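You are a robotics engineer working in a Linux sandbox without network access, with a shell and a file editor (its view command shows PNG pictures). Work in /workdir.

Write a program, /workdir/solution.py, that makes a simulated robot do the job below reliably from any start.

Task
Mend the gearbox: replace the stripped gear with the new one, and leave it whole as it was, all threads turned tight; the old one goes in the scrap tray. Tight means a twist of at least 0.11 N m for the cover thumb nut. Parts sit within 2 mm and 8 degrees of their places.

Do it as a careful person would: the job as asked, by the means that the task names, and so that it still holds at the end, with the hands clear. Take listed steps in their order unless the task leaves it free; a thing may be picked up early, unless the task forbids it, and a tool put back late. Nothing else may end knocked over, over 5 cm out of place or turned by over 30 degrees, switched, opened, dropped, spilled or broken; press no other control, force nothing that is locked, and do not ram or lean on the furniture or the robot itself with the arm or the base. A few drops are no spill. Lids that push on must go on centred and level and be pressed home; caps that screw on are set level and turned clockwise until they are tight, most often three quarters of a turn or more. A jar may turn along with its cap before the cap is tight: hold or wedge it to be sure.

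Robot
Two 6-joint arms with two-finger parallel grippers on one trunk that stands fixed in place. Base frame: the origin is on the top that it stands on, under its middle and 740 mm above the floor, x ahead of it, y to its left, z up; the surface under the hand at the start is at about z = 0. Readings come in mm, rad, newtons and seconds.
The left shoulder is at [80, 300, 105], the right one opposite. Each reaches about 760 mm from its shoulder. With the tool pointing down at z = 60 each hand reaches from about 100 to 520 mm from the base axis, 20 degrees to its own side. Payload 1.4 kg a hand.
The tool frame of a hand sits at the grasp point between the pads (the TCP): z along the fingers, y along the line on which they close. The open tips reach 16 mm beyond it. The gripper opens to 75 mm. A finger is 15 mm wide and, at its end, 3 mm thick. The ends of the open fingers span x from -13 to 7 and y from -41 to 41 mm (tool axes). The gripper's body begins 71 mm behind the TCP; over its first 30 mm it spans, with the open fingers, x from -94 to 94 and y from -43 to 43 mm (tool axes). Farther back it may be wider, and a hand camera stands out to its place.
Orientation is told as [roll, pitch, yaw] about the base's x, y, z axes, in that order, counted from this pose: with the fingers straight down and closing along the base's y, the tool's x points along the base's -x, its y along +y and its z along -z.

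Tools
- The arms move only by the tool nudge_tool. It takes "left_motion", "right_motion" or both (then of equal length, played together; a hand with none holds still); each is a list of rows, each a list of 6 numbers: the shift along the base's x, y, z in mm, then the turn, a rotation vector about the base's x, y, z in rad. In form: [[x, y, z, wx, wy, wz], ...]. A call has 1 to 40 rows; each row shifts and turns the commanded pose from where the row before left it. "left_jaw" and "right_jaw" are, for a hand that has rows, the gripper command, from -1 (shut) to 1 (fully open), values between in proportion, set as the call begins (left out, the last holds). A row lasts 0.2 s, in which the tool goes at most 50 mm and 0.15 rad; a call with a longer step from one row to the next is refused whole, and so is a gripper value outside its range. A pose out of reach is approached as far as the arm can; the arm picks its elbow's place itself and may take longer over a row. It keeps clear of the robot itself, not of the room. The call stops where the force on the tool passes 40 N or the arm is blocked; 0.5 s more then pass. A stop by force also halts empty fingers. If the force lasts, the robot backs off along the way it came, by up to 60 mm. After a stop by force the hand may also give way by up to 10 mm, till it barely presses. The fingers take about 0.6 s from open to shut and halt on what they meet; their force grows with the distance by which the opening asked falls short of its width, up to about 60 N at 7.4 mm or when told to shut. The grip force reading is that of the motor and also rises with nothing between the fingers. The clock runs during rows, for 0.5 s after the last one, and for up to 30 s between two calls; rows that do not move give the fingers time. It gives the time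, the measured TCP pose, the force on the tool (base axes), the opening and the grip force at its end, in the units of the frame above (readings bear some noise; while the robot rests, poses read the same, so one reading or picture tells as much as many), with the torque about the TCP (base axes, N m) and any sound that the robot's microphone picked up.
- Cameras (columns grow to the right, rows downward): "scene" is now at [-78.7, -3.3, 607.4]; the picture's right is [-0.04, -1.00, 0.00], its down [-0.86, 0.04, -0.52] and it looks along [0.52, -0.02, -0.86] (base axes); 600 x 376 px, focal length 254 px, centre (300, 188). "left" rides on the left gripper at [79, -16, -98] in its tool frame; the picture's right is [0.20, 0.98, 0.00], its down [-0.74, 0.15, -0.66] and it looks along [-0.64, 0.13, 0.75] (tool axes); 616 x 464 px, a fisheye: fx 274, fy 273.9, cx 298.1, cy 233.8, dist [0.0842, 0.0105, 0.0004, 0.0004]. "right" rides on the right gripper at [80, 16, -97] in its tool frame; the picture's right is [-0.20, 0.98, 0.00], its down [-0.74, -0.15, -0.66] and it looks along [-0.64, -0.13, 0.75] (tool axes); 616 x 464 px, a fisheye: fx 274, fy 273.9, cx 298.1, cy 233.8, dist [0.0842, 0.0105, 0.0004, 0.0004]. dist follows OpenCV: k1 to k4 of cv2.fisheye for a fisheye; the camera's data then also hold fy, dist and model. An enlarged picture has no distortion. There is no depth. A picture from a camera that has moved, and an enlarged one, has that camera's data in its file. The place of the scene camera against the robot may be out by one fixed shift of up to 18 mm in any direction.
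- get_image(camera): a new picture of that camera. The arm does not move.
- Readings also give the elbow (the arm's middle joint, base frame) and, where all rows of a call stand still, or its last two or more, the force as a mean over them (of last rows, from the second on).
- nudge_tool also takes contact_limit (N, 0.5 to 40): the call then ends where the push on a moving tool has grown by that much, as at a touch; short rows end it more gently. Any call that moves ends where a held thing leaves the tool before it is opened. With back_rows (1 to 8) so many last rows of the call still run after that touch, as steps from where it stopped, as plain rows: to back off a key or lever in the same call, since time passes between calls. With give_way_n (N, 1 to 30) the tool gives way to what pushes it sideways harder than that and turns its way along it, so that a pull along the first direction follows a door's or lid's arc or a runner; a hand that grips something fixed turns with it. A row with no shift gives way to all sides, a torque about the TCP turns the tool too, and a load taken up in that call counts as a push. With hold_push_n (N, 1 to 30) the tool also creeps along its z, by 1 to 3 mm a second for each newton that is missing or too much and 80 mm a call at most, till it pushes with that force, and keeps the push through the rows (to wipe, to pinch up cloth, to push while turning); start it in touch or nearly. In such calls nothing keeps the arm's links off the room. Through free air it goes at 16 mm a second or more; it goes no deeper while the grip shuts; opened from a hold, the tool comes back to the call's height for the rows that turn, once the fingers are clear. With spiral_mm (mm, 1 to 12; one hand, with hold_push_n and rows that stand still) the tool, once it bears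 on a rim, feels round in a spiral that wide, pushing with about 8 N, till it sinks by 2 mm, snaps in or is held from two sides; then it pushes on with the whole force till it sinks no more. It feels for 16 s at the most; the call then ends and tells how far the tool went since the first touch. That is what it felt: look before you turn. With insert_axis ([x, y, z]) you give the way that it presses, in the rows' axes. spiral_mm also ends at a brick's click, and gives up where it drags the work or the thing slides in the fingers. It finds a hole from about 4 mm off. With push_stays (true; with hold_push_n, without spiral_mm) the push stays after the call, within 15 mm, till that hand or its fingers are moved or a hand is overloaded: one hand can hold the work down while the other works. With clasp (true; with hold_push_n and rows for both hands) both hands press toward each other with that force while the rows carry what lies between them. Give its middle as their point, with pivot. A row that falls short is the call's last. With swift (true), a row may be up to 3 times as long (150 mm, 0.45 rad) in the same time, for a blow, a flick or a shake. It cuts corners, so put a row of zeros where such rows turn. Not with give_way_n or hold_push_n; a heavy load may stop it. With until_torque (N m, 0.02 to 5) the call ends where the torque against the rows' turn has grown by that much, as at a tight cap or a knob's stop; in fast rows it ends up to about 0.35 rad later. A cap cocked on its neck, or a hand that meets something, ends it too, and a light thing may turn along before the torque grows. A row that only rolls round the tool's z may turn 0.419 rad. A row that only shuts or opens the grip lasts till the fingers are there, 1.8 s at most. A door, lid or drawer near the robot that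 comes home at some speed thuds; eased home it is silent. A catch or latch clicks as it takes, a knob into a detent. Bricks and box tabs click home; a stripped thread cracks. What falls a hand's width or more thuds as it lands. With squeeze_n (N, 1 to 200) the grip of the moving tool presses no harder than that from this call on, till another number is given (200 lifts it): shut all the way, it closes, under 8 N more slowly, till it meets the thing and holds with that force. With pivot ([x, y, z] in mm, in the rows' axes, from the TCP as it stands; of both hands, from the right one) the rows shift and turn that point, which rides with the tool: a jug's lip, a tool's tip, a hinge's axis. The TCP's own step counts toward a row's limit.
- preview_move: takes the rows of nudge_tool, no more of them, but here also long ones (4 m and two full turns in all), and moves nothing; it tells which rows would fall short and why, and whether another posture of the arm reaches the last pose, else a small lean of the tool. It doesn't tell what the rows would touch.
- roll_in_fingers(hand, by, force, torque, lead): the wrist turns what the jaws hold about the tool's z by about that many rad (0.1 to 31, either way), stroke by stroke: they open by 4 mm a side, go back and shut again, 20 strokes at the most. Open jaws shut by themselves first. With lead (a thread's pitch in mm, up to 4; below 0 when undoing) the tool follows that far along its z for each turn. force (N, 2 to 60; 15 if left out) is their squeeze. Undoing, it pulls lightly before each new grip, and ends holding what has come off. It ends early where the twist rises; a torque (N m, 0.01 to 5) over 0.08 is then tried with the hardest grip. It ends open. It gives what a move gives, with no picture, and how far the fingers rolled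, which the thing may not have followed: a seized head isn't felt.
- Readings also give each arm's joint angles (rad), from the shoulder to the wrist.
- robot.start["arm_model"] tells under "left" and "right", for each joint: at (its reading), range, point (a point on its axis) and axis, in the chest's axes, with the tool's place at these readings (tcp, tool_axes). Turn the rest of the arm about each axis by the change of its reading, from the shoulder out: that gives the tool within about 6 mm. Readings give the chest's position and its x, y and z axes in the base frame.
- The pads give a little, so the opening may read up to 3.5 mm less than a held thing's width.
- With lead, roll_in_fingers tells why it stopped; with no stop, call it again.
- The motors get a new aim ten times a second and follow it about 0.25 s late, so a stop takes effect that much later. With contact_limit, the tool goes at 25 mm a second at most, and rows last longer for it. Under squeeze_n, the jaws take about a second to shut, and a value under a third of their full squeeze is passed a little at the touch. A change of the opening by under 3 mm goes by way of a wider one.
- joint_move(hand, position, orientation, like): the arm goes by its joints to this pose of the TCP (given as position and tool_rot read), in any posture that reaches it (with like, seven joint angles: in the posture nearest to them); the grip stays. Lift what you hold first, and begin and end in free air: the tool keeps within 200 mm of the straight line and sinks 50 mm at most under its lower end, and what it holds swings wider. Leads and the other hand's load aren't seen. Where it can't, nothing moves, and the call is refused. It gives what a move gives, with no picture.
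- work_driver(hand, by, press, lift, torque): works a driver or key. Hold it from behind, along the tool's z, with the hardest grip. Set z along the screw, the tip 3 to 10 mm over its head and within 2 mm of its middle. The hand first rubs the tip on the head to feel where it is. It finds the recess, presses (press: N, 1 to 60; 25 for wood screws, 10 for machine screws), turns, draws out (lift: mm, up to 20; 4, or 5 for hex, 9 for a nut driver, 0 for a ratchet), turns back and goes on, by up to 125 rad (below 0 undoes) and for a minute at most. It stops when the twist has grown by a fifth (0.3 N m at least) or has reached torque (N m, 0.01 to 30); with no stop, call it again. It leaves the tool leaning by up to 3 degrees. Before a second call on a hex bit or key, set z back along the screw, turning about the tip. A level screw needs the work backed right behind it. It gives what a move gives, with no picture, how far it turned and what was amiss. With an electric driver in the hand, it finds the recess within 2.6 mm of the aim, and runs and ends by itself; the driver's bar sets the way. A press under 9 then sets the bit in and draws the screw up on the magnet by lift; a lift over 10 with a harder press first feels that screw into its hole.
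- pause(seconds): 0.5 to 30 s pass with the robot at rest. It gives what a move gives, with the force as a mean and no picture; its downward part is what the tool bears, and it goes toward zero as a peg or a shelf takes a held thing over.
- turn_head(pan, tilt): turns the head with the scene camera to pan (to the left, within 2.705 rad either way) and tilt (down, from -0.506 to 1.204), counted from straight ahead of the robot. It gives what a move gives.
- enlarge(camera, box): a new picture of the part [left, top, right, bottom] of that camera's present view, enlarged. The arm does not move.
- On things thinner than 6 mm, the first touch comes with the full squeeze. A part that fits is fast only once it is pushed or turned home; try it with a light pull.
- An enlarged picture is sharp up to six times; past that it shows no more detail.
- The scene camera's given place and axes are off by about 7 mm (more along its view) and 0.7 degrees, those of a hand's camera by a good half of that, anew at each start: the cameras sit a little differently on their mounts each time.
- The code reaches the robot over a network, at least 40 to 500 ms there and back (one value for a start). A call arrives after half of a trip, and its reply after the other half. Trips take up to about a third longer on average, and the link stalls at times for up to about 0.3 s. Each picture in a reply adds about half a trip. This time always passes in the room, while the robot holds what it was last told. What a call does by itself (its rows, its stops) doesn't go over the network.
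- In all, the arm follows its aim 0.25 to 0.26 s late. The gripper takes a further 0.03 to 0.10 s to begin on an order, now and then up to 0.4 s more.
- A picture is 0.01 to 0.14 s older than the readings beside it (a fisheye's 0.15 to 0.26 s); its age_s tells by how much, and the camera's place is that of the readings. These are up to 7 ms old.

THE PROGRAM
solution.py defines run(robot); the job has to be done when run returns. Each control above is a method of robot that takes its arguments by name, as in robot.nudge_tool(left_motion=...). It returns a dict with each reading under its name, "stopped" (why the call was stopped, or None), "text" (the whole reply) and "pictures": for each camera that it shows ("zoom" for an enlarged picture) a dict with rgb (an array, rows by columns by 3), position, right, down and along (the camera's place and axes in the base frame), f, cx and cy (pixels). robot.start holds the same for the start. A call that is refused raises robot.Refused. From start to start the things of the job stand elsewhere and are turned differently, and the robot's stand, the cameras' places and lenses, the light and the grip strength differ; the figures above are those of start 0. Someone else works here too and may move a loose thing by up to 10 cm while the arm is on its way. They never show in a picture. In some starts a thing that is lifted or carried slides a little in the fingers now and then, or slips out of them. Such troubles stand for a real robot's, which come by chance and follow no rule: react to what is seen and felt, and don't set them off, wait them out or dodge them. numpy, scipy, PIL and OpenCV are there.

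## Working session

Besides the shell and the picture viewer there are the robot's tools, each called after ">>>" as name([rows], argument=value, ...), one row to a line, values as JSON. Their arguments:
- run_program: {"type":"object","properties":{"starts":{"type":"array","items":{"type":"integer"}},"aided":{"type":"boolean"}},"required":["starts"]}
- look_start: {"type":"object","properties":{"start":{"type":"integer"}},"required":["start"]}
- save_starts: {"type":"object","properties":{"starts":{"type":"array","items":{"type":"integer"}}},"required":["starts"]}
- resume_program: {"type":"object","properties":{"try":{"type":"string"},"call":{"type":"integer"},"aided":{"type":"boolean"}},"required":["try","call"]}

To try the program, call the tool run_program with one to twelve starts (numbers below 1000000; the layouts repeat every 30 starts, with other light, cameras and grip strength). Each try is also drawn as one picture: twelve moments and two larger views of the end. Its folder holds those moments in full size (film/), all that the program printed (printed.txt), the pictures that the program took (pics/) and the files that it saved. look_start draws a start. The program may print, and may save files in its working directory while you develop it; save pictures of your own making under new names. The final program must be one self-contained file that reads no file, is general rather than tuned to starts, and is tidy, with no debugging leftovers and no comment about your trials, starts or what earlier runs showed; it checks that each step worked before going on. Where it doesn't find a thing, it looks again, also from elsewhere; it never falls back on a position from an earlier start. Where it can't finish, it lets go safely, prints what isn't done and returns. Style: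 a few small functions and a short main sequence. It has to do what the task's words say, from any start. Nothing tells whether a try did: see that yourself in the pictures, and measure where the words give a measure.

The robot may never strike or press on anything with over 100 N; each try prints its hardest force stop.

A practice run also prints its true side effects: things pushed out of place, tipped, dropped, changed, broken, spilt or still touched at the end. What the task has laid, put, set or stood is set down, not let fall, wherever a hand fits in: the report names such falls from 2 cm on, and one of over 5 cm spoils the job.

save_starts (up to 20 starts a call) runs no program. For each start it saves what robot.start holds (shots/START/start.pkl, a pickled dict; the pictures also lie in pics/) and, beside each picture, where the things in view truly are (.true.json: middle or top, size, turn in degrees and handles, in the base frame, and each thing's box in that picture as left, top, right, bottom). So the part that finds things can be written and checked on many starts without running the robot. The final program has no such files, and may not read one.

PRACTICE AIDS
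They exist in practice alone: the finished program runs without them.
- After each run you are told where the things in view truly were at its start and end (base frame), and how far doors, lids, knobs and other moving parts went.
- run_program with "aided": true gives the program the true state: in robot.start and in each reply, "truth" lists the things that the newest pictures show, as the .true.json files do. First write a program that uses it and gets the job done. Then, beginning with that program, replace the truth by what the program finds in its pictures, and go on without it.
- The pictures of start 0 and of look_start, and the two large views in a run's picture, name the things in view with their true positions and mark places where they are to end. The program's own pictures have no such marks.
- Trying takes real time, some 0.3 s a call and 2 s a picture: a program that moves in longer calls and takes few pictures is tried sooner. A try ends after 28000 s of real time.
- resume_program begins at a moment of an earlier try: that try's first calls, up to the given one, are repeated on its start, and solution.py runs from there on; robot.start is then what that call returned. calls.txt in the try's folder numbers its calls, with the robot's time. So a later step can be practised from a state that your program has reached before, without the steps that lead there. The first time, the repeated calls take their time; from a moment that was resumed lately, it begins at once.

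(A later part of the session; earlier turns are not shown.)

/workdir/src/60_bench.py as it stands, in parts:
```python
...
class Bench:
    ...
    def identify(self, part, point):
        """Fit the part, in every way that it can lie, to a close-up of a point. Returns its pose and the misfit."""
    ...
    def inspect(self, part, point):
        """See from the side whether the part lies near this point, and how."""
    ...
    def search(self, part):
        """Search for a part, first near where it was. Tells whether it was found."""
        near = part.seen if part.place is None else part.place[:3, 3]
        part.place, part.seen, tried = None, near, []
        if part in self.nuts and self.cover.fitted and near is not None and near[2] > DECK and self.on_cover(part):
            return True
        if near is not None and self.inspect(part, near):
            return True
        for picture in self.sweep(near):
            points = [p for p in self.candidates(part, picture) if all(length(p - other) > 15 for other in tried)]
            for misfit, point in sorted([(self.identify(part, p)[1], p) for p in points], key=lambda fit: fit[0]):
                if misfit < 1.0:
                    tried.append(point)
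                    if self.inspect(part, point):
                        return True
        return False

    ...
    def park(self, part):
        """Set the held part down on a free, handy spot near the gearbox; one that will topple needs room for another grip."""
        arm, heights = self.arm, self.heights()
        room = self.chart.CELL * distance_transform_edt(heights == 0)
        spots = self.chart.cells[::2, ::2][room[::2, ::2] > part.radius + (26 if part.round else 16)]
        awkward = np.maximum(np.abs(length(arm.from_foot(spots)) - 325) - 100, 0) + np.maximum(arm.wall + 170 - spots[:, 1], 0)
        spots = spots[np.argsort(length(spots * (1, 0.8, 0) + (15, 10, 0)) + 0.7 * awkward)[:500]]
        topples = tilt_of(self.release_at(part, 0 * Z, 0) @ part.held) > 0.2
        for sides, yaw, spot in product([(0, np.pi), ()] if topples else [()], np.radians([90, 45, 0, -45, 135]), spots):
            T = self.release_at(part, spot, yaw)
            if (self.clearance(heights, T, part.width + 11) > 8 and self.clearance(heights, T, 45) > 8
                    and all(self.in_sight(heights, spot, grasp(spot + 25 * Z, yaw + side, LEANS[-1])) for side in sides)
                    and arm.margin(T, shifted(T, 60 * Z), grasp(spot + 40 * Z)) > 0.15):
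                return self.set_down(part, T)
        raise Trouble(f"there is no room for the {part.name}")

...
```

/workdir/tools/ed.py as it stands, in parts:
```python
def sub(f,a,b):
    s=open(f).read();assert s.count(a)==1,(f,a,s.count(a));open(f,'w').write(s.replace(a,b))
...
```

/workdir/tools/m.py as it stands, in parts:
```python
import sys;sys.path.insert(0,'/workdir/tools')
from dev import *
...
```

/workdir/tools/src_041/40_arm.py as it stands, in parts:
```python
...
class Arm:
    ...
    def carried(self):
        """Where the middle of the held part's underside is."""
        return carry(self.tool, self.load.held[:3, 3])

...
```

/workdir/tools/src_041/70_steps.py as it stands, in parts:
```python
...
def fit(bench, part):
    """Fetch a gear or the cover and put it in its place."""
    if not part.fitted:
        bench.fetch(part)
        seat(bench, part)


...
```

```bash
cd /workdir; cat src/70_steps.py src/80_main.py
```

```text
# ---------------------------------------------------------------- the steps of the job

STROKE = np.radians(200)
NUT_GRIP, NUT_OPENING = 7 * Z, 27.0
TIGHT = 0.24                                    # N m; the job asks for 0.11, and the readings are coarse


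def over(part, height, yaw=ALONG):
    """The tool's pose that holds the part upright over its seat, with its underside at this height."""
    return grasp(part.seat * (1, 1, 0) + height * Z, yaw, righting_lean(part.held), part.held[:3, 3])


def grip_fitted(bench, part):
    """Take hold of a part that sits in the gearbox."""
    arm, T = bench.arm, grasp(part.seat + (part.neck + 0.7) * Z)
    bench.reach(shifted(T, (100 - carry(T, PAD)[2]) * Z), jaw=part.width + 13)
    bench.look()
    arm.move(shifted(T, 10 * Z), pace=10)
    if not bench.look():
        raise Trouble("the gearbox was lost from sight")
    arm.move(shifted(T, 2 * Z), T, pace=4)
    arm.settle(T, 0.8)
    bench.close_on(part, pose(part.seat), part.width)


def lift_off(bench, part):
    """Draw a gear or the cover straight up off its pin or studs."""
    grip_fitted(bench, part)
    arm, start = bench.arm, bench.arm.tool
    arm.move(*[shifted(start, h * Z) for h in np.linspace(0, STUD_TOP + 5 - part.seat[2], 6)[1:]], pace=4, free=False)
    if arm.carried[2] < part.seat[2] + 15:
        raise Trouble(f"the {part.name} does not come off")
    part.fitted = False


def stroke_ends(arm, nut):
    """The yaws between which the wrist turns a nut, counterclockwise."""
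    way = nut.seat - carry(inverse(arm.bench), arm.points[0])
    return np.arctan2(way[1], way[0]) + np.array([-0.5, 0.5]) * STROKE


def arc(point, start, end, along=PAD):
    """Poses of the tool that turn it about the vertical through a point."""
    return [grasp(point, yaw, along=along) for yaw in np.linspace(start, end, 7)[1:]]


def strokes(bench, nut, sense):
    """Set the open fingers round a nut for stroke after stroke, counterclockwise if `sense` is 1. Yields its yaws."""
    arm, point = bench.arm, nut.seat + NUT_GRIP
    start, end = stroke_ends(arm, nut)[::sense]
    middle = (start + end) / 2
    bench.reach(grasp(point + 16 * Z, end), jaw=NUT_OPENING)
    for yaws in [(end, middle), (middle, start)]:
        bench.look()
        arm.move(*arc(point + 16 * Z, *yaws)[1::2], swift=True)
    bench.look()
    arm.move(grasp(point, start))
    for stroke in range(1, 31):
        arm.settle(grasp(point, start), 1.0, 2)
        yield start, end
        yaw = middle + wrapped(yaw_of(arm.tool) - middle)
        arm.move(grasp(point, yaw), *arc(point, yaw, start), jaw=NUT_OPENING, first=2, swift=True)
        if stroke % 3 == 0:
            bench.look()


def wind(arm, nut, start, end, **options):
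    """Grip a nut on its stud and turn it."""
    arm.move(*arc(nut.seat + NUT_GRIP, start, end), jaw=0, squeeze=45, first=5, swift=True, free=False, **options)
    state(arm, 'turned') #dbg
    if abs(arm.gap - nut.width) > 2.5:
        nut.seen = nut.seat
        raise Trouble("the fingers missed the thumb nut")


def comes_up(arm):
    """Pull lightly, and tell whether the tool rises."""
    before = arm.tool
    arm.move(shifted(before, 4 * Z), shifted(before, 11 * Z), pace=4, free=False)
    note('pull', (arm.tool - before)[:3, 3], arm.force) #dbg
    return arm.tool[2, 3] - before[2, 3] > 4.5


def unscrew(bench, nut):
    """Undo a nut until a light pull lifts it."""
    arm = bench.arm
    for start, end in strokes(bench, nut, 1):
        wind(arm, nut, start, end)
        held = inverse(arm.tool) @ pose(nut.seat + 4.3 * Z)
        if comes_up(arm):
            nut.held, nut.gap, nut.fitted, arm.load = pose(PAD * X + held[2, 3] * Z, DOWN), arm.gap, False, nut
            return
    raise Trouble("the thumb nut does not come off")


def tighten(arm, nut, start, idle):
    """Turn a nut on in small steps. Tells whether it came tight; `idle` is the twist that the wrist reads anyway."""
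    arm.jaws(0, 200, rest=2)
    twists = [0.0]
    for angle in np.radians(np.arange(5, 100, 5)):
        arm.move(grasp(nut.seat + NUT_GRIP, start - angle), free=False)
        twists.append(arm.torque[2] - idle)
        note('twist', np.degrees(angle).round(), round(twists[-1], 2), np.degrees(arm.lead[5]).round(2), arm.gap) #dbg
        if min(twists[-2:]) > TIGHT or twists[-1] > 1.5 * TIGHT:
            return abs(arm.gap - nut.width) < 2.5
        if len(twists) > 7 and max(twists[-4:]) < TIGHT / 3:
            break
    return False


def screw_down(bench, nut, loose):
    """Run a started nut down its stud until it seems snug, and tighten it. It runs freely for `loose` strokes at least."""
    arm, twists, snug = bench.arm, [0.08], not loose
    for count, (start, end) in enumerate(strokes(bench, nut, -1)):
        idle = np.percentile(twists, 40)
        if snug and tighten(arm, nut, start, idle):
            return bench.let_go()
        if not snug:
            wind(arm, nut, start, end, until_torque=0.4 if count < loose else 0.15)
            twists += [] if arm.reply["stopped"] else [arm.torque[2]]
        snug = not snug and (bool(arm.reply["stopped"]) or twists[-1] > idle + 0.09 or count > 14)
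    raise Trouble("the thumb nut does not come tight")


def over_tray(bench, gear, middle):
    """The tool's pose that sets the held gear down in the tray, in its middle if that can be reached."""
    heights, body = bench.heights(), hand_points(25)[hand_points(25)[:, 2] < -40]
    for aside in (0, 14):
        choices = [bench.release_at(gear, middle + (0, aside, 4), yaw) for yaw in np.radians([90, 45, 0, 135, -45, -90])]
        choices = [T for T in choices if bench.arm.margin(T, shifted(T, 50 * Z), opening=25) > 0.02]
        if choices:
            return max(choices, key=lambda T: min(bench.chart.clearance(heights, carry(T, body)), 15))
    raise Trouble("the scrap tray is out of reach")


def in_tray(bench, point):
    middle = bench.chart.tray()
    return middle is not None and length((middle - point)[:2]) < 32


def scrap(bench, gear):
    """Set the held gear down in the middle of the tray."""
    views = bench.sweep(None)
    for _ in range(30):
        middle = bench.chart.tray()
        if middle is None:
            next(views, None)
            continue
        T = over_tray(bench, gear, middle)
        bench.reach(shifted(T, 50 * Z))
        bench.survey()
        note('tray', middle, bench.chart.tray(), truth(bench, 'scrap tray')) #dbg
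        if bench.chart.tray() is not None and length(bench.chart.tray() - middle) < 10:
            bench.set_down(gear, shifted(T, bench.chart.tray() - middle))
            bench.survey()
            note('tray', bench.chart.tray(), truth(bench, 'scrap tray'), truth(bench, gear)) #dbg
            if bench.chart.tray() is None or in_tray(bench, gear.seen):
                return
            raise Trouble("the stripped gear is not in the tray")
    raise Trouble("the scrap tray was not found")


def centre(bench, part, aim, yaw):
    """Bring the held part to a point by what the camera sees, the cover also in line with the gearbox."""
    arm = bench.arm
    for attempt in range(4):
        miss, askew = aim - arm.carried, 0 if part.round else -yaw_of(arm.tool @ part.held)
        if attempt == 3 or attempt and length([*miss * (1, 1, 0.3), 40 * askew]) < 0.6:
            return
        if length(miss) > 5:
            arm.move(over(part, aim[2] + 1, yaw), free=False)
        else:
            arm.creep(part.held[:3, 3], miss, askew)
        bench.look()


def thread_takes(bench, nut):
    """Turn the nut, pressed onto its stud, by one stroke. Tells whether it then holds against a light pull."""
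    arm, (first, last) = bench.arm, stroke_ends(bench.arm, nut)
    point = nut.seat * (1, 1, 0) + (arm.carried[2] - 4) * Z
    arm.move(*arc(point, last, first, nut.held[:3, 3]), jaw=0, squeeze=35, free=False)
    if not comes_up(arm):
        return True
    arm.move(*arc(point + 18 * Z, first, last, nut.held[:3, 3]), swift=True)
    bench.look()
    bench.gauge()
    return False


def dab(bench, part, yaw, spread):
    """Dab the held part onto its pin or stud, each time where the hole most likely is. Tells whether it went on."""
    arm, top = bench.arm, part.seat * (1, 1, 0) + part.entry * Z
    spots = 0.2 * part.play * np.dstack(np.meshgrid(*[np.arange(-15, 16)] * 2, [0]))
    odds, heights = np.exp(-0.5 * (length(spots / (0.8, 1, 1)) / (spread * part.play)) ** 2), []
    for _ in range(int(6 * spread)):
        centre(bench, part, top + spots.reshape(-1, 3)[gaussian_filter(odds, 2).argmax()] + 2 * Z, yaw)
        note('aim', spots.reshape(-1, 3)[gaussian_filter(odds, 2).argmax()], 'at', arm.carried - top, np.degrees(yaw_of(arm.tool @ part.held)).round(2)) #dbg
        arm.dip(arm.carried[2] - part.entry + 7)
        note('dip', arm.carried - top, arm.force) #dbg
        if arm.carried[2] < part.entry - 2.5 and part not in bench.nuts:
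            return True
        bench.look()
        note('landed', arm.carried - top, np.degrees(yaw_of(arm.tool @ part.held)).round(2), truth(bench, part)) #dbg
        odds *= 1 - 0.7 * np.exp(-2 * (length(spots - (arm.carried - top) * (1, 1, 0)) / part.play) ** 2)
        heights.append(arm.carried[2])
        if part not in bench.nuts:
            arm.dip(-2.5)
        elif thread_takes(bench, part):
            return True
    part.held = shifted(part.held, np.clip(np.median(heights) - part.entry, -3, 3) * Z)
    return False


def find_hole(bench, part, yaw=ALONG):
    """Get the held part started on its pin or stud."""
    bench.reach(over(part, STUD_TOP + 12, yaw))
    bench.look()
    bench.gauge()
    for spread in (0.6, 0.8, 1.2, 1.6):
        bench.arm.move(over(part, part.entry + 11, yaw), pace=6)
        bench.look()
        bench.gauge()
        bench.arm.move(over(part, part.entry + 3, yaw))
        bench.look()
        if dab(bench, part, yaw, spread):
            return
    raise Trouble(f"the {part.name} does not find its place")


def seat(bench, part):
    """Put a gear or the cover onto its seat; where it catches, twist it a little."""
    arm = bench.arm
    find_hole(bench, part)
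    for twist_by in (0, 0.15, -0.15, 0.3, -0.3, 0):
        arm.move(over(part, part.seat[2] - 4, ALONG + twist_by * part.round), pace=3, free=False, rest=2)
        bench.look()
        note('seat', part.name, arm.carried - part.seat, arm.force, truth(bench, part)) #dbg
        if arm.carried[2] < part.seat[2] + 2.5:
            part.fitted = True
            return bench.let_go()
    raise Trouble(f"the {part.name} does not go down")


def remove(bench, part):
    """Take a part off the gearbox and lay it on the bench."""
    if part.fitted:
        (unscrew if part in bench.nuts else lift_off)(bench, part)
    if bench.arm.load:
        bench.park(part)
    if part.place is None:
        bench.find(part)
    if part.place[2, 3] > DECK:
        bench.pick(part)
        remove(bench, part)


def discard(bench, gear):
    """Take the stripped gear off and put it in the scrap tray."""
    if gear.fitted:
        lift_off(bench, gear)
    if gear.place is None or not in_tray(bench, gear.place[:3, 3]):
        bench.fetch(gear)
        scrap(bench, gear)


def fit(bench, part):
    """Fetch a gear or the cover and put it in its place."""
    if not part.fitted:
        bench.fetch(part)
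        seat(bench, part)


def fasten(bench, nut):
    """Fetch a nut, start it on its stud and screw it tight."""
    loose = 0 if nut.fitted else 8
    if not nut.fitted:
        bench.fetch(nut)
        find_hole(bench, nut, stroke_ends(bench.arm, nut)[1])
        nut.fitted = True
        bench.let_go()
    screw_down(bench, nut, loose)


def recover(bench, part):
    """After a trouble: get the hand clear and empty, and see whether the part is in its place."""
    arm = bench.arm
    if arm.load and not arm.holds:
        part.seen, part.place, arm.load = arm.carried, None, None
    if arm.load:
        bench.rise()
        bench.survey()
        bench.park(part)
        part.fitted, part.place = False, None
    else:
        bench.let_go()
        part.fitted = part.place is None and bench.sits(part)


def persist(bench, step, part):
    """Do a step, and take it up again after each trouble."""
    trouble = None
    for _ in range(6):
        try:
            if trouble:
                recover(bench, part)
            return step(bench, part)
        except (Trouble, bench.arm.robot.Refused) as error:
            trouble = error
            note('TROUBLE', step.__name__, error, truth(bench, part)) #dbg
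    raise Trouble(trouble)


def withdraw(bench):
    """Let go, if need be after laying down what is held, and take the hand clear."""
    arm = bench.arm
    try:
        if arm.load:
            recover(bench, arm.load)
    except (Trouble, arm.robot.Refused) as trouble:
        print(f"Could not lay the part down: {trouble}")
    arm.load = None
    bench.travel(shifted(inverse(arm.bench) @ arm.home, 30 * Z))


def run(robot):
    bench = Bench(robot)
    steps = [(remove, part) for part in (*bench.nuts, bench.cover, bench.output)] + [(discard, bench.old)]
    steps += [(fit, part) for part in (bench.new, bench.output, bench.cover)] + [(fasten, nut) for nut in bench.nuts]
    try:
        bench.find_gearbox()
        while steps:
            persist(bench, *steps[0])
            checkpoint(bench, f'{steps[0][0].__name__} {steps[0][1].name}') #dbg
            steps.pop(0)
        print("The gearbox is mended.")
    except (Trouble, robot.Refused) as trouble:
        print(f"Stopped: {trouble}. Not done:", ", ".join(f"{step.__name__} the {part.name}" for step, part in steps))
        note('FAILED', trouble) #dbg
    withdraw(bench)
```

```bash
cd /workdir; cat src/40_arm.py; cat tools/ed.py; cat build.sh final.sh; cat tools/exp_main.py; cat tools/mkres.sh
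```

```text
# ---------------------------------------------------------------- the arm

JOINTS = [0, 1, 3, 4, 5, 6]
STICK = np.radians([0.25, 0.5, 0.42, 0.35, 0.33, 0.38])     # about how far each joint trails its command
FINE = [1, 3, 4, 5]                             # the shoulder and the wrist
WEIGHT = np.r_[1, 1, 1, LEVER, LEVER, LEVER]
WIDE_VIEW = [150, 20, 450, 290]
ALONG = np.pi / 2                               # the hand's yaw at the gearbox: jaws across it


class Trouble(Exception):
    """A step could not be done."""


class Arm:
    """One arm, moved by true poses of its tool in the gearbox's frame.

    The readings are off by centimetres and degrees, so the arm learns its joints' offsets and the
    gearbox's place from pictures of the gearbox, and its camera's place from its own fingertips.
    """

    def __init__(self, robot, hand):
        self.robot, self.hand = robot, hand
        model, chest = robot.start["arm_model"][hand], np.array(robot.start["chest position"])
        self.zero = np.array(model["at"])[JOINTS]
        self.limits = (np.array(model["range"])[JOINTS] + (0.025, -0.025)).T
        self.points = np.array(model["point"])[JOINTS] + chest
        self.axes = unit(np.array(model["axis"])[JOINTS])
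        self.home = pose(model["tcp"] + chest, Rotation.from_matrix(np.array(model["tool_axes"]).T).as_matrix())
        self.q, self.goal, self.lead, self.stick = self.zero, self.zero, np.zeros(6), STICK
        self.doubt = np.diag([1.0, 0.1]) * STICK[:, None, None] ** 2
        self.load = None                        # the part in the fingers
        self.take(robot.start)
        self.lens = Picture(robot.start["pictures"][hand])
        self.camera, self.camera_fit = inverse(self.read) @ self.lens.read, 0.0
        self.bench, self.offsets, self.rest, self.sightings = np.eye(4), np.zeros(6), np.zeros(6), []
        self.first_bench, self.wall = self.bench, -np.inf

    def chain(self, q):
        """The tool's pose in the base frame at joint angles q, and its Jacobian."""
        T, axes, points = np.eye(4), [], []
        for axis, point, angle in zip(self.axes, self.points, q - self.zero):
            axes.append(T[:3, :3] @ axis)
            points.append(carry(T, point))
            R = turn(axis * angle)
            T = T @ pose(point - R @ point, R)
        T = T @ self.home
        return T, np.hstack([np.cross(axes, T[:3, 3] - points), axes]).T

    def angles(self, T, q):
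        """The joint angles near q that put the tool at T (base frame), and how far they miss it."""
        before = np.inf
        for _ in range(40):
            here, jacobian = self.chain(q)
            miss, jacobian = step_between(here, T) * WEIGHT, jacobian * WEIGHT[:, None]
            if length(miss) < 0.005 or abs(before - length(miss)) < 0.02 * length(miss):
                break
            before = length(miss)
            change = np.linalg.solve(jacobian.T @ jacobian + 10 * np.eye(6), jacobian.T @ miss)
            q = q + change * min(1, 0.4 / np.abs(change).max())
        return q, length(miss)

    def take(self, reply):
        self.reply = reply
        reading = {key: reply[f"{self.hand}_{key}"] for key in ("position", "tool_rot", "joint angles")}
        self.read = pose(reading["position"], Rotation.from_euler("xyz", reading["tool_rot"]).as_matrix() @ DOWN)
        self.q = self.angles(self.read, np.array(reading["joint angles"])[JOINTS])[0]
        self.gap = reply[f"{self.hand}_finger_gap"]
        self.force = np.array(reply.get(f"{self.hand}_mean force", reply[f"{self.hand}_force"]))
        self.torque = np.array(reply[f"{self.hand}_torque"])

    @property
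    def tool(self):
        return inverse(self.bench) @ self.chain(self.q + self.offsets + self.rest)[0]

    @property
    def eye(self):
        return self.tool @ self.camera

    @property
    def carried(self):
        """Where the middle of the held part's underside is."""
        return carry(self.tool, self.load.held[:3, 3])

    @property
    def holds(self):
        return self.gap > self.load.gap - 4

    def in_range(self, q):
        middle = self.limits.mean(0)
        return middle + wrapped(q - middle)

    def aim(self, T):
        """The joint readings at which the tool truly is at T. With a joint at its end, the tool leans instead."""
        slip = self.offsets + self.rest
        q = self.in_range(self.angles(self.bench @ T, self.q + slip)[0] - slip)
        if np.all(np.clip(q, *self.limits) == q):
            return q
        return least_squares(lambda q: step_between(self.chain(q + slip)[0], self.bench @ T) * np.repeat([1, 20], 3),
                             np.clip(q, *self.limits), bounds=self.limits, max_nfev=20).x

    def from_foot(self, point):
        """The level way (base frame) from the arm's first axis to a point."""
        return carry(self.bench, point)[..., :2] - self.points[0, :2]

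    def margin(self, *poses, opening=45, foot=125):
        """How far (rad) the arm stays from its joints' ends, its own foot and the wall; below zero is out of reach."""
        slip, margins = self.offsets + self.rest, []
        for T in poses:
            way = self.from_foot(T[:3, 3])
            heading = np.arctan2(way[1], way[0])
            q, miss = self.angles(self.bench @ T, np.r_[heading, self.zero[1:]])
            q = self.in_range(q - slip)
            margins += [*(q - self.limits[0]), *(self.limits[1] - q), (length(way) - foot) / 300, 1 - 2 * miss]
            margins.append((carry(T, hand_points(opening))[:, 1].min() - self.wall - 17) / 300)
        return min(margins)

    def misses_itself(self, T):
        """Whether the tool can go down to T without meeting the robot. Near the arm's foot, the robot is asked."""
        if length(self.from_foot(T[:3, 3])) > 150:
            return True
        poses = [self.chain(q)[0] for q in (*np.linspace(self.q, self.aim(shifted(T, 90 * Z)), 5), self.aim(T))]
        rows = [step_between(A, B).tolist() for A, B in zip(poses, poses[1:])]
        return "fall short" not in self.robot.preview_move(**{f"{self.hand}_motion": rows})["text"]

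    def sighted(self, tool):
        """Learn from a picture that the tool is at this pose now."""
        self.sightings = [s for s in self.sightings if length(s[0] - self.q) > 0.12][-24:] + [(self.q, tool)]

        def misfit(x):
            bench = self.first_bench @ twist(x[:6])
            misses = [step_between(bench @ T, self.chain(q + x[6:])[0]) / np.repeat([1.0, 0.004], 3) for q, T in self.sightings]
            return np.concatenate(misses + [x / np.r_[25, 25, 4, 0.02, 0.02, 0.1, np.full(6, 0.035)]])

        start = np.r_[np.zeros(6), self.offsets]
        x = least_squares(misfit, start, x_scale=np.r_[WEIGHT[::-1], np.ones(6)], method="lm", max_nfev=40).x
        self.bench, self.offsets = self.first_bench @ twist(x[:6]), x[6:]
        self.rest = self.angles(self.bench @ tool, self.q + self.offsets)[0] - self.q - self.offsets

    def command(self, way, leads, jaw=None, squeeze=None, pace=30.0, first=0, rest=1, free=True, **options):
        """Move through the joint readings in `way`, the command ahead of each by its lead."""
        start, poses, last = self.q, [self.chain(self.q + self.lead)[0]], self.q
        for q, lead in zip(way, leads):
            pieces = int(abs(q - last)[-1] / 1.5) + 1
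            poses += [self.chain(last + (q - last) * (k + 1) / pieces + lead)[0] for k in range(pieces)]
            last = q
        rows = [np.zeros(6)] * first
        for A, B in zip(poses, poses[1:]):
            step = step_between(A, B)
            count = int(max(length(step[:3]) / pace, length(step[3:]) / (0.3 if options.get("swift") else 0.14))) + 1
            rows += [step / count] * count
        rows += [np.zeros(6)] * rest
        if jaw is not None:
            options[f"{self.hand}_jaw"] = float(np.clip(jaw / 37.5 - 1, -1, 1))
        if squeeze is not None:
            options["squeeze_n"] = float(squeeze)
        for row in range(0, len(rows), 40):
            self.take(self.robot.nudge_tool(**{f"{self.hand}_motion": np.array(rows[row:row + 40]).tolist()}, **options))
            if self.reply["stopped"] or any("out of reach" in key for key in self.reply):
                self.goal, self.lead = self.q, np.zeros(6)
                self.doubt[:, 0, 0] += 4 * STICK ** 2
                break
        else:
            self.goal, self.lead = way[-1], way[-1] + leads[-1] - self.q
            if free:
                self.learn_friction(self.q - start, leads[-1])
        if self.load and not self.holds:
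            raise Trouble(f"the {self.load.name} slipped out of the fingers")

    def learn_friction(self, moved, wanted):
        """In free air no joint trails its command by more than its friction, and a moving one by just that.

        A Kalman filter for each joint revises its lead and its friction by this.
        """
        self.doubt += np.diag([1.0, 0.02]) * (0.01 * STICK ** 2 + (0.012 * length(moved)) ** 2)[:, None, None]
        sliding = moved * np.sign(wanted) > 0.002
        sense = np.where(sliding, np.sign(wanted), np.sign(self.lead))
        slope = np.column_stack([np.ones(6), -sense]) * (sliding | (np.abs(self.lead) > self.stick))[:, None]
        share = np.einsum("jab,jb->ja", self.doubt, slope)
        gain = share / (np.sum(share * slope, 1) + 0.09 * STICK ** 2)[:, None]
        lead, stick = (gain * (sense * self.stick - self.lead)[:, None]).T
        self.lead, self.stick = self.lead + lead, np.clip(self.stick + stick, 0.4 * STICK, 2 * STICK)
        self.doubt -= gain[:, :, None] * share[:, None, :]

    def move(self, *targets, **options):
        """Go through the targets along straight lines, each joint's command ahead by its friction."""
        start = np.where(np.abs(self.goal - self.q) < 0.01, self.goal, self.q)
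        way = np.array([start] + [self.aim(T) for T in targets])
        leads = [np.clip(self.q + self.lead - start, -self.stick, self.stick)]
        for needed in np.diff(way, axis=0):
            leads.append(np.clip(leads[-1] + self.stick * needed / 0.001, -self.stick, self.stick))
        self.command(way, [leads[1], *leads[1:]], **options)

    def push(self, goal, least, stuck):
        """Send on the joints that miss their goal by more than `least`, stuck ones harder. Tells which stick."""
        start, needed = self.q, (goal - self.q) * (np.abs(goal - self.q) > least)
        sense = np.sign(needed)
        ahead = np.clip(sense * self.lead + 0.25 * self.stick * stuck, 0.75 * self.stick, 2 * self.stick)
        if needed.any():
            self.command([start + needed], [np.where(sense, sense * ahead, self.lead)], rest=0)
        return np.abs(self.q - start) < 0.3 * np.abs(needed)

    def settle(self, target, within=0.5, tries=4):
        """Close in on the target by the readings."""
        stuck = False
        for _ in range(tries):
            if length(step_between(self.tool, target) * WEIGHT * (1, 1, 0.6, 0.5, 0.5, 0.3)) < within:
                return
            stuck = self.push(self.aim(target), 0.0006, stuck)

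    def creep(self, point, shift, yaw):
        """Shift a point of the tool a little and turn it about the vertical, by the shoulder and the wrist alone."""
        T, jacobian = self.chain(self.q + self.offsets + self.rest)
        slopes = np.vstack([self.bench[:3, :3].T @ (jacobian[:3] + np.cross(jacobian[3:].T, T[:3, :3] @ point).T), jacobian[5]])
        goal, stuck = self.q.copy(), False
        goal[FINE] += np.linalg.solve(slopes[:, FINE], [*shift, yaw])
        for _ in range(3):
            stuck = self.push(np.clip(goal, *self.limits), (1, 0.003, 1, 0.0012, 0.0012, 0.003), stuck)

    def dip(self, depth):
        """Lower or lift the tool a little by the shoulder alone: that goes straighter than a move of all joints."""
        needed = -depth / self.chain(self.q)[1][2, 1] * np.eye(6)[1]
        lead = np.where(needed, np.sign(needed) * self.stick, self.lead)
        self.command([self.q, self.q + needed], [lead, lead], pace=2.5, free=False)

    def sink(self, target, step=2.0):
        """Go down in steps to the target. Tells whether something held the tool up before."""
        heights = [self.tool[2, 3]]
        for above in np.arange(heights[0] - target[2, 3] - step, -step, -step):
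            self.move(shifted(target, above * Z), free=False, rest=0)
            heights.append(self.tool[2, 3])
            stalled = len(heights) > 2 and heights[-3] - heights[-1] < 0.7 * step
            if stalled and heights[-1] - target[2, 3] - above > (step if self.force[2] > 3.5 else 9):
                return True
        return False

    def jaws(self, opening, squeeze=None, rest=4):
        self.command([self.goal], [self.q + self.lead - self.goal], jaw=opening, squeeze=squeeze, rest=rest, free=False)

    def picture(self, box=None):
        """A picture from the hand's camera, enlarged to `box` if one is given."""
        if box is None:
            return Picture(self.robot.get_image(camera=self.hand)["pictures"][self.hand])
        return Picture(self.robot.enlarge(camera=self.hand, box=[int(v) for v in box])["pictures"]["zoom"])

    def close_up(self, point, radius):
        """An enlarged picture that shows at least `radius` around a point."""
        seen = carry(inverse(self.eye), point)
        half = np.clip(1.2 * radius * self.lens.focal[0] / length(seen), 45, 150)
        middle = np.clip(self.lens.pixel(seen), half, self.lens.size - half)
        return self.picture([*(middle - half), *(middle + half)])

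    def calibrate(self, picture):
        """Find the camera's place on the hand from the open fingers."""
        rows, reaches = finger_outline(self.gap), np.array([4, 3, 2, 1.2, 0.8, 0.6, 0.5]) * picture.focal[0] / 130
        fits = [fit_outline(picture, inverse(self.camera) @ pose((x, y, 0)), lambda eye: rows, [4] * 3 + [0.004] * 3, reaches)
                for x in (-5, 0, 5) for y in (-4, 4)]
        tool, share = max(fits, key=lambda fit: fit[1])
        if share > max(self.camera_fit, 0.6):
            self.camera, self.camera_fit = inverse(tool), share
        note('calib', round(share, 2), inverse(tool)[:3, 3]) #dbg


def grasp(point, yaw=ALONG, lean=0.0, along=PAD):
    """The tool's pose, fingers down but for the lean, that puts the tool's point `along` at `point`."""
    axes = turn(yaw * Z) @ turn(-lean * Y) @ DOWN
    return pose(np.asarray(point, float) - axes @ along, axes)
def sub(f,a,b):
    s=open(f).read();assert s.count(a)==1,(f,a,s.count(a));open(f,'w').write(s.replace(a,b))
def cut(f,a,z,b=''):
    s=open(f).read();i=s.index(a);j=s.index(z,i+1) if z else len(s);open(f,'w').write(s[:i]+b+s[j:])
g,v,m,a,si,b,st,ma=['/workdir/src/'+n for n in('10_geometry.py','20_vision.py','30_models.py','40_arm.py','50_sight.py','60_bench.py','70_steps.py','80_main.py')]
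#!/bin/bash
# usage: build.sh [checkpoint.pkl]
cat src/[1-8]*.py tools/devrun.py > solution.py
if [ -n "$1" ]; then echo "BLOB='$(base64 -w0 $1)'" >> solution.py; else echo "BLOB=None" >> solution.py; fi
cat exp.py >> solution.py
python3 -c "import ast;ast.parse(open('solution.py').read())"
python3 -m pyflakes solution.py 2>/dev/null | head
#!/bin/bash
python3 - <<'P'
import glob,re,ast
s=''.join(open(f).read() for f in sorted(glob.glob('/workdir/src/[1-8]*.py')))
s='\n'.join(l for l in s.split('\n') if not l.rstrip().endswith('#dbg'))
s=re.sub(r'\n\n+(# -{20,} [^\n]*)\n\n+',r'\n\n\n\1\n\n',s)
s=re.sub(r'\n{4,}','\n\n\n',s).rstrip('\n')+'\n'
open('/workdir/solution.py','w').write(s)
t=ast.parse(s)
used={n.id for n in ast.walk(t) if isinstance(n,ast.Name) and isinstance(n.ctx,ast.Load)}|{n.attr for n in ast.walk(t) if isinstance(n,ast.Attribute) and isinstance(n.ctx,ast.Load)}
defs={n.name for n in ast.walk(t) if isinstance(n,(ast.FunctionDef,ast.ClassDef))}|{n.id for n in ast.walk(t) if isinstance(n,ast.Name) and isinstance(n.ctx,ast.Store)}|{a.asname or a.name for n in ast.walk(t) if isinstance(n,(ast.Import,ast.ImportFrom)) for a in n.names}|{n.attr for n in ast.walk(t) if isinstance(n,ast.Attribute) and isinstance(n.ctx,ast.Store)}
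print('unused',defs-used)
import builtins
args={n.arg for n in ast.walk(t) if isinstance(n,ast.arg)}|{n.name for n in ast.walk(t) if isinstance(n,ast.ExceptHandler)}
print('undefined',{n.id for n in ast.walk(t) if isinstance(n,ast.Name)}-defs-args-set(dir(builtins)))
for f in ast.walk(t):
    if isinstance(f,ast.FunctionDef):
        st={n.id for n in ast.walk(f) if isinstance(n,ast.Name) and isinstance(n.ctx,ast.Store)}|{a.arg for a in f.args.args}
        ld={n.id for n in ast.walk(f) if isinstance(n,ast.Name) and isinstance(n.ctx,ast.Load)}
        if st-ld-{'_','self'}: print(f.name,'unused locals',st-ld-{'_','self'})
print(len(s.split('\n')),'lines; longest',max(map(len,s.split('\n'))))
P
run=guarded(run)
#!/bin/bash
# usage: mkres.sh cp.pkl call part step
cat > exp.py <<X
@guarded
def run(robot):
    b=restore(robot,BLOB);_CALLS[0]=$2;a=b.arm;a.goal,a.lead,a.load=a.q,np.zeros(6),None
    part=$3
    part.fitted=False;part.place=None;part.seen=carry(a.tool,PAD)
    recover(b,part)
    persist(b,$4,part)
    checkpoint(b,'found')
    def upright(b,part):
        b.fetch(part);b.gauge();b.park(part)
    persist(b,upright,part)
    withdraw(b)
X
./build.sh $1
```

```bash
cd /workdir; cat src/30_models.py src/50_sight.py
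```

```text
# ---------------------------------------------------------------- shapes
# The gearbox's frame: origin on the bench under the cover's middle, y along the row of gears, z up.

STUDS = np.array([[0, -42.0, 0], [0, 42.0, 0]])
OUTPUT_PIN = np.array([0, -20.0, 0])
COVER_HALF, COVER_TOP, DECK, STUD_TOP = (19.0, 49.0), 80.5, 47.0, 86.0
NUT_HEIGHT = 14.0
PAD = np.array([1.0, 0, 16.5])                  # the middle of the fingertips in the tool's frame


def finger_outline(gap):
    """Both fingers' contours in the tool's frame, seen with the jaws wide apart."""
    def finger(s):
        def at(x, thickness, z):
            return x, s * (gap / 2 + thickness), z
        return np.vstack([line(at(6.5, 0.5, 16), at(6.5, 2, 16), Z, DARK, 0.4),
                          line(at(6.5, 2.4, 14.5), at(6.5, 6.85, -9), s * Y, DARK, 1.5),
                          line(at(6.5, 7.8, -12.5), at(6.5, 15.2, -30), s * Y, DARK, 1.5),
                          line(at(4, 0, 16.8), at(-3.5, 0, 16.7), Z, DARK, 1.5),
                          line(at(-6.1, 0, 15), at(-20.7, 0, -2), -X, DARK, 1.5)])
    return np.vstack([finger(-1), finger(1)])


def finger_mask(picture, tool, gap):
    """The pixels that the fingers and the gripper's body may cover; `tool` is given in the camera's frame."""
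    lower = [(7.5, -1, 17.5), (7.5, 3, 17.5), (-5.5, -1, 17.5), (-5.5, 3, 17.5), (7.5, 8, -11), (7.5, -1, -11), (-30, -1, -11)]
    upper = lower[4:] + [(7.5, 30, -58), (7.5, -1, -58), (-68, -1, -58)]
    fingers = [(np.array(part) + (0, gap / 2, 0)) * (1, s, 1) for s in (-1, 1) for part in (lower, upper)]
    return picture.covered_by(tool, *fingers, [(x, y, z) for x in (-90, 9) for y in (-70, 0, 70) for z in (-56, -75)])


@cache
def hand_points(gap):
    """Points on the fingers, on the bars that carry them and on the underside of the gripper's body and camera."""
    fingers = [(x, side * (gap / 2 + thickness), PAD[2] - rise)
               for rise in (0, 6, 12, 20, 28, 40, 52) for x in np.linspace(-4.5 - 0.88 * rise, 7, 2 + rise // 7)
               for thickness in (0, 2.2 + 0.195 * rise + 0.23 * max(rise - 27, 0)) for side in (-1, 1)]
    bars = [(x, y * (gap / 2 + 28), -47) for x in np.linspace(-94, 7, 16) for y in np.linspace(-1, 1, 17)]
    body = [(x, y, -71) for x in np.linspace(-100, 20, 16) for y in np.linspace(-43, 43, 11)]
    return np.array(fingers + bars + body + [(x, y, -82) for x in (65, 85, 105) for y in (-5, 15, 35)])


def rings(*sizes):
    """Points on level circles, each given by its radius and height."""
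    return np.vstack([circle(height * Z, radius, DARK, 48)[:, :3] for radius, height in sizes])


def corners(half_x, half_y, low, high):
    return np.array([(x, y, z) for x in (-half_x, half_x) for y in (-half_y, half_y) for z in (low, high)], float)


def gearbox_outline(eye, covered=True):
    """The edges of the gearbox that can be seen from `eye`."""
    top = COVER_TOP if covered else DECK
    parts = [rectangle(34.85, 74.8, 4.9, NOT_GREEN), rectangle(18.05, 64.05, 26.8, DARK), rectangle(*COVER_HALF, 38.3, BLUE)]
    if covered:
        parts += [box_contour(*COVER_HALF, 39, top, eye, DARK), circle(OUTPUT_PIN + COVER_TOP * Z, 9, BRIGHT)]
    else:
        parts += [rectangle(16.75, 46.8, 48, -BLUE)] + [flanks(stud, 2, 50, 82, eye, BRIGHT) for stud in STUDS]
    for sx in (-1, 1):
        for sy in (-1, 1):
            parts += [circle((27 * sx, 68 * sy, 8), 1.37, DARK, 8), circle((10 * sx, 58 * sy, 30), 1.03, DARK, 8),
                      circle((10 * sx, 58 * sy, 30), 2.39, BRIGHT, 8)]
    rows = np.vstack(parts)
    blocks = [((-19, -49, 5), (19, 49, top - 0.1)), ((-17.5, -63.5, 5), (17.5, 63.5, 26.5))]
    if covered:
        blocks += [(stud + (-8, -8, COVER_TOP), stud + (8, 8, COVER_TOP + NUT_HEIGHT)) for stud in STUDS]
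    hidden = np.any([behind_box(rows[:, :3], eye, np.array(low), np.array(high)) for low, high in blocks], 0)
    return rows[~hidden]


def cover_outline(eye):
    """The edges that bound the loose cover as seen from `eye`, and the ring on it."""
    foot, height = rectangle(*COVER_HALF, 0, BLACK), COVER_TOP - DECK
    return np.vstack([box_contour(*COVER_HALF, 0, height, eye, BLACK), circle(OUTPUT_PIN + height * Z, 9, BRIGHT),
                      foot[np.sum((eye - foot[:, :3]) * foot[:, 6:9], 1) > 0]])


def gearbox_blocks(covered):
    """Half width, half length and height of the blocks that hold the gearbox."""
    upper = [(*COVER_HALF, COVER_TOP), (8, 50, 95)] if covered else [(*COVER_HALF, 49), (13, 34, 70), (4, 45, 87)]
    return [(35, 75, 8), (18, 64, 30)] + upper


@dataclass(eq=False)
class Part:
    """A part that comes off. Its frame stands on the middle of its underside, with z along its hole."""

    name: str
    seat: np.ndarray            # where it belongs
    entry: float                # the height at which it meets its pin or stud
    colour: str
    hull: np.ndarray            # points that span it
    rests: tuple                # the tilts, in degrees, at which it can lie on the bench
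    neck: float                 # the height of the fingertips on it when it stands upright
    ledge: float                # the height of what is under the fingertips then
    width: float                # the gap between the fingers then
    waist: float = None         # the height on it of the grip when it does not stand upright
    mirror: float = 0.0         # the height up to which its upright sides mirror the mat
    mark: tuple = None          # a round mark on top: centre, radius, band, 1 if dark inside and -1 if bright
    play: float = 1.0           # about how far off its pin or stud it may be and still go on
    fitted: bool = True
    place: np.ndarray = None    # its pose on the bench, if known
    seen: np.ndarray = None     # where it last was, if it is lost
    held: np.ndarray = None     # its pose in the tool's frame
    gap: float = 0.0

    @property
    def face(self):
        """The points that span what shows in its own colour when it stands upright."""
        return self.hull[self.hull[:, 2] >= self.mirror]

    @property
    def radius(self):
        return length(self.hull[:, :2]).max()

    @property
    def round(self):
        return self.waist is not None


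def thumb_nut(stud):
    return Part("thumb nut", stud + COVER_TOP * Z, STUD_TOP + 0.6, "brass", rings((4.2, 0), (8, 3.7), (8, 13.4), (7.4, 14)),
                (0, 42, 90, 180), 4.5, 0, 14.7, waist=8.5, play=1.7)


def middle_gear(name, colour, fitted):
    return Part(name, np.array([0, -1.3, 55]), 70, colour, rings((13.45, 0), (13.45, 4), (7.05, 14)),
                (0, 124, 180), 5.5, 4, 10.4, waist=2, fitted=fitted)


def output_gear():
    return Part("output gear", OUTPUT_PIN + 59 * Z, 73.8, "other", rings((13.45, 0), (13.45, 6), (6.5, 17), (4, 27.3)),
                (0, 114), 7.5, 6, 12.4, waist=3, mirror=6, mark=(27.3 * Z, 1.33, 1.3, 1))


def gear_cover():
    return Part("cover", DECK * Z, 57.2, "other", corners(*COVER_HALF, 0, 33.5),
                (0,), 17, 0, 37.6, mirror=33.5, mark=(OUTPUT_PIN + 33.5 * Z, 9, 3, -1))

# ---------------------------------------------------------------- finding things


def blobs(mask, least):
    """Centres and areas of the patches of a mask."""
    count, _, stats, centres = cv2.connectedComponentsWithStats(mask.astype(np.uint8))
    return [(centres[i], stats[i, cv2.CC_STAT_AREA]) for i in range(1, count) if stats[i, cv2.CC_STAT_AREA] >= least]


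def largest_patch(mask):
    _, labels, stats, _ = cv2.connectedComponentsWithStats(mask.astype(np.uint8))
    return mask & (labels == np.r_[0, stats[1:, cv2.CC_STAT_AREA]].argmax())


def balance_white(picture):
    """Take the light's tint from the green mat."""
    tint = picture.tint[(picture.tint[..., 0] > 0.1) & (np.abs(picture.tint[..., 1] - 0.1) < 0.3)]
    if len(tint) > 1000:
        Picture.cast = np.median(tint, 0) - (0.26, 0.1)


def on_level(picture, camera, pixel, height):
    """Where the rays through pixels meet the level plane at this height."""
    rays = picture.ray(pixel) @ camera[:3, :3].T
    return camera[:3, 3] + rays * ((height - camera[2, 3]) / np.minimum(rays[..., 2:], -0.02))


def find_gearbox(picture, camera, hidden=None):
    """Find the closed gearbox by its two nuts. Returns its pose in the camera's frame and the fit's quality."""
    best, spots = (None, 0.0), [on_level(picture, camera, centre, 90) for centre, _ in blobs(picture.coloured("brass"), 12)]
    for a in spots:
        for b in spots:
            span = b - a
            if not 60 < length(span) < 115 or span[1] < 0.7 * length(span):
                continue
            middle = camera[:3, 3] + ((a + b) / 2 - camera[:3, 3]) * 84 / length(span)
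            between = picture.pixel(carry(inverse(camera), a + np.outer([0.5, 0.6, 0.7], span) - 8 * Z))
            if picture.sample(between).mean() > 120:
                continue
            for tilt in [(x, y, 0) for x in (-0.07, 0, 0.07) for y in (-0.07, 0, 0.07)]:
                T = inverse(camera) @ pose(middle, turn(Z * np.arctan2(-span[0], span[1])) @ turn(tilt)) @ pose(-91 * Z)
                fit = fit_outline(picture, T, gearbox_outline, [9, 9, 6, 0.08, 0.08, 0.05], (14, 10, 6, 4, 2.5, 2, 1.5), hidden)
                best = max(best, fit, key=lambda f: f[1])
    return best


def colour_of(part, picture):
    """The pixels that could show this part."""
    if part.colour == "brass":
        return picture.coloured("brass") | picture.coloured("glare")
    return picture.coloured("other") & ~picture.coloured("brass") & ~picture.coloured("red")


def stances(part, point):
    """The poses in which a part could rest, on level ground, with its middle over this point of it."""
    for tilt in np.radians(part.rests):
        for yaw in [0] if part.round and abs(np.sin(tilt)) < 0.1 else np.arange(12) * np.pi / 6:
            axes = turn(yaw * Z) @ turn(tilt * Y)
            hull = part.hull @ axes.T
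            yield pose(np.r_[point[:2] - (hull.min(0) + hull.max(0))[:2] / 2, point[2] - hull[:, 2].min()], axes)


def match(part, picture, camera, guess, spread, hidden):
    """Fit a part that lies near `guess` to a picture. Returns its pose and the misfit."""
    colour = binary_opening(colour_of(part, picture) & ~hidden, np.ones((3, 3)))
    per_mm = picture.focal[0] / length(guess[:3, 3] - camera[:3, 3])
    points = part.face if tilt_of(guess) < 0.4 else part.hull
    for reach in (12, 8, 5):
        expected = picture.covered_by(inverse(camera) @ guess, points)
        mask = colour & picture.covered_by(inverse(camera) @ guess, points, grown=reach * per_mm)
        if min(mask.sum(), (expected & ~hidden).sum()) < 0.2 * expected.sum() + 1:
            return guess, np.inf
        height = carry(guess, points.mean(0))[2]
        here, there = (on_level(picture, camera, np.argwhere(m).mean(0)[::-1], height) for m in (expected & ~hidden, mask))
        guess = shifted(guess, there - here)
    T, misfit = fit_hull(picture, camera, mask, guess, points, spread, hidden)
    if part.mark and tilt_of(T) < 0.3:
        shift, likeness = find_mark(picture, inverse(camera) @ T, part.mark, 5)
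        return T @ pose(shift * (likeness > 0.7)), misfit / 2 + max(0.85 - likeness, 0)
    return T, misfit


def bore_shows(part, picture, T):
    """How clearly, from 0 to 1, the hole shows in that end of a round part which faces the camera."""
    end = part.hull[:, 2].max() * (inverse(T)[2, 3] > part.hull[:, 2].mean())
    return find_mark(picture, T, (end * Z, 2.05, 1.5, 1), 1.0)[1] if part.colour == "brass" else 0


class Chart:
    """What the hand's camera has seen of the bench, cell by cell."""

    CELL, HALF = 4.0, 100
    cells = CELL * np.stack(np.meshgrid(*[np.arange(-HALF, HALF)] * 2, [0], indexing="ij"), -1)[:, :, 0]

    def __init__(self):
        self.seen, self.free, self.red = np.zeros((3, *self.cells.shape[:2]), bool)

    def index(self, points):
        return tuple(np.clip(np.round(points[..., :2] / self.CELL) + self.HALF, 0, 2 * self.HALF - 1).astype(int).T)

    def enter(self, picture, camera, hidden, known):
        """Enter a picture; `known` masks parts that are kept track of elsewhere."""
        for layer, mask, height in [(self.seen, ~hidden, 0), (self.free, picture.coloured("mat") | known, 0),
                                    (self.red, picture.coloured("red"), 11)]:
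            points = carry(inverse(camera), self.cells + height * Z)
            pixels = picture.pixel(points)
            shown = picture.holds(pixels) & (picture.sample(pixels, hidden) == 0) & (length(points) < 460)
            layer[shown] = picture.sample(pixels, mask)[shown] > 0.5

    def heights(self, covered, parts):
        """How high things may stand: broad ones, such as the leaflet, are taken to rise toward their middle."""
        depth = self.CELL * distance_transform_edt(self.seen & ~self.free & ~binary_fill_holes(self.red))
        heights = np.where(self.free, 0, np.clip(1.4 * depth, 28, 260))
        for half_x, half_y, height in gearbox_blocks(covered):
            heights[np.all(np.abs(self.cells[..., :2]) <= (half_x + 2, half_y + 2), -1)] = height
        for part in parts:
            hull = carry(part.place, part.hull)
            outline = cv2.convexHull(np.column_stack(self.index(hull)[::-1]).astype(np.int32))
            cv2.fillConvexPoly(heights, outline, hull[:, 2].max())
        return heights

    def clearance(self, heights, points):
        """How far the points stay above whatever stands under them."""
        under = heights[self.index(points)]
        return np.where(under > 0, points[:, 2] - under, np.inf).min()

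    def edge(self):
        """How far the bench is known to reach to the right; a wall may stand there."""
        return self.cells[0, self.free.sum(0) > 8, 1].min(initial=0)

    def tray(self):
        """The middle of the red tray, or None."""
        depth = self.CELL * distance_transform_edt(binary_fill_holes(self.red))
        middles = self.cells[depth > max(depth.max() - 5, 30)]
        return middles.mean(0) if len(middles) and np.ptp(middles, axis=0).max() < 60 else None
```

```bash
cd /workdir; cat > /tmp/e.py <<'E'
import sys; sys.path.insert(0,'/workdir/tools')
from ed import *
sub(b,'''            for misfit, point in sorted([(self.identify(part, p)[1], p) for p in points], key=lambda fit: fit[0]):
                if misfit < 1.0:
                    tried.append(point)
                    if self.inspect(part, point):
                        return True
''','''            for place, misfit, point in sorted([(*self.identify(part, p), p) for p in points], key=lambda fit: fit[1]):
                if misfit < 1.0:
                    tried.append(point)
                    if self.inspect(part, point):
                        return True
                    if misfit < 0.2:
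                        part.place = place
                        return True
''')
sub(b,"+ 0.7 * awkward","+ 1.5 * awkward")
sub(st,"if arm.carried[2] < part.entry - 2.5 and part not in bench.nuts:","if arm.carried[2] < part.entry - (3.8 if part.round else 2.5) and part not in bench.nuts:")
E
python3 /tmp/e.py
cat tools/devrun.py; ls runs/041_start65 | head -30; grep -n "CP\|checkpoint\|cp " runs/041_start65/printed.txt | head -20
```

```text
# development wrapper: records replies, pictures and checkpoints
import pickle as _pickle, time as _time, traceback as _tb
np.set_printoptions(precision=2,suppress=True,linewidth=200)
_NOTES=open('notes.txt','w')
_CALLS=[0]
_SPY=[None]
def note(*a):
    print(f'[{_CALLS[0]}]',*a,file=_NOTES,flush=True)
class Spy:
    def __init__(s,robot): s._r=robot;s.start=robot.start;s.Refused=robot.Refused;s.truth=robot.start.get('truth');s.G=None;s.last=robot.start;s.seen();_SPY[0]=s
    def seen(s):
        for t in s.truth or []:
            if t['name']=='gear cover' and s.G is None: s.G=np.array(t['centre'])*[1,1,0]
    def __getattr__(s,name):
        def call(**kw):
            r=getattr(s._r,name)(**kw);_CALLS[0]+=1
            if r.get('truth') is not None: s.truth=r['truth'];s.seen()
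            std=('stopped','text','time_s','truth','pictures','chest position','chest axes','head pan, tilt','arm_model')
            ex={k:v for k,v in r.items() if k not in std and not k.startswith(('left_','right_')) and 'joints allow' not in k}
            ex.pop('stops so far',0)
            if name=='nudge_tool' and (ex or r['stopped']): note('   !!',str(r['stopped'])[:90],{k:str(v)[:90] for k,v in ex.items() if 'stopped' not in k})
            s.last=r
            return r
        return call
_NAMES={'thumb nut':'cover thumb nut','cover':'gear cover','output gear':'steel output gear'}
def truth(b,part):
    s=_SPY[0];n=part if isinstance(part,str) else _NAMES.get(part.name,part.name)
    if s.G is None: return ''
    return 'TRUE '+' '.join(f"{(np.array(t['centre'])-s.G).astype(int)}t{t['tilt']}" for t in s.truth or [] if t['name']==n and 'centre' in t and 'tilt' in t)
def deg(e): return np.r_[e[:3],np.degrees(e[3:])]
def state(a,tag=''):
    T=a.tool;note(tag,'t',a.reply['time_s'],'p',T[:3,3],'rpy',np.degrees(Rotation.from_matrix(T[:3,:3]@DOWN).as_euler('xyz')).round(1),'F',a.force,'T',a.torque,'gap',a.gap)
_SHOTS=open('shots.pkl','wb')
_picture=Arm.picture
def _logged_picture(a,*args,**kw):
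    p=_picture(a,*args,**kw);d=dict(list(_SPY[0].last['pictures'].values())[-1]);d['rgb']=cv2.imencode('.png',np.asarray(d['rgb'],np.uint8))[1]
    _pickle.dump(dict(call=_CALLS[0],data=d,hand=a.hand,tool=a.tool,camera=a.camera,gap=a.gap,q=a.q,bench=a.bench,truth=_SPY[0].truth,G=_SPY[0].G,cast=Picture.cast,load=a.load and (a.load.name,a.load.held)),_SHOTS);_SHOTS.flush()
    return p
Arm.picture=_logged_picture
def _parts(b): return [*b.nuts,b.cover,b.output,b.old,b.new]
def checkpoint(b,tag=''):
    import zlib
    a=b.arm;d={k:v for k,v in a.__dict__.items() if k not in('robot','lens','load','reply')}
    P=[{k:getattr(p,k) for k in('fitted','place','held','gap','seen')} for p in _parts(b)]
    load=_parts(b).index(a.load) if a.load else None
    open(f'cp{_CALLS[0]}.pkl','wb').write(zlib.compress(_pickle.dumps((_CALLS[0],d,P,load,b.chart.__dict__,Picture.cast,_SPY[0].G))));note('CHECKPOINT',tag,'t',a.reply['time_s'],'real',_time.strftime('%H:%M:%S'))
def blank(robot):
    b=Bench.__new__(Bench);init=Arm.__init__;Arm.__init__=lambda s,r,h:None;b.__init__(robot);Arm.__init__=init
    a=b.arm;a.robot=robot;a.hand='right';a.load=None;return b
def _lens(robot):
    return Picture(dict(rgb=np.zeros((464,616,3)),right=X,down=Y,along=Z,position=0*X,f=274.,fy=273.9,cx=298.1,cy=233.8,dist=np.array([0.0842,0.0105,0.0004,0.0004]),model='fisheye'))
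def restore(robot,blob):
    import base64,zlib
    n,d,P,load,chart,Picture.cast,_SPY[0].G=_pickle.loads(zlib.decompress(base64.b64decode(blob)));_CALLS[0]=n
    b=blank(robot);a=b.arm;a.__dict__.update(d);b.chart.__dict__.update(chart);a.lens=_lens(robot)
    for p,v in zip(_parts(b),P): p.__dict__.update(v)
    a.load=None if load is None else _parts(b)[load];a.take(robot.start)
    return b
_TAKES=open('takes.pkl','wb')
_command=Arm.command
def _logged_command(a,*args,**kw):
    try: return _command(a,*args,**kw)
    finally: _pickle.dump(dict(call=_CALLS[0],t=a.reply['time_s'],q=a.q,lead=a.lead,F=a.force,T=a.torque,J=a.chain(a.q)[1],tool=a.tool,gap=a.gap,stopped=a.reply['stopped'],goal=args[0][-1],wanted=args[1][-1],stick=a.stick,free=kw.get('free',True)),_TAKES);_TAKES.flush()
Arm.command=_logged_command
def guarded(f):
    def run(robot):
        try: f(Spy(robot))
        except Exception: note(_tb.format_exc()[-900:])
        note('END t',_SPY[0].last.get('time_s'),'real',_time.strftime('%H:%M:%S'))
    return run
calls.txt
cp136.pkl
cp154.pkl
cp173.pkl
cp190.pkl
cp271.pkl
cp309.pkl
cp76.pkl
film
film.png
notes.txt
pics
printed.txt
shots.pkl
solution.py
takes.pkl
```

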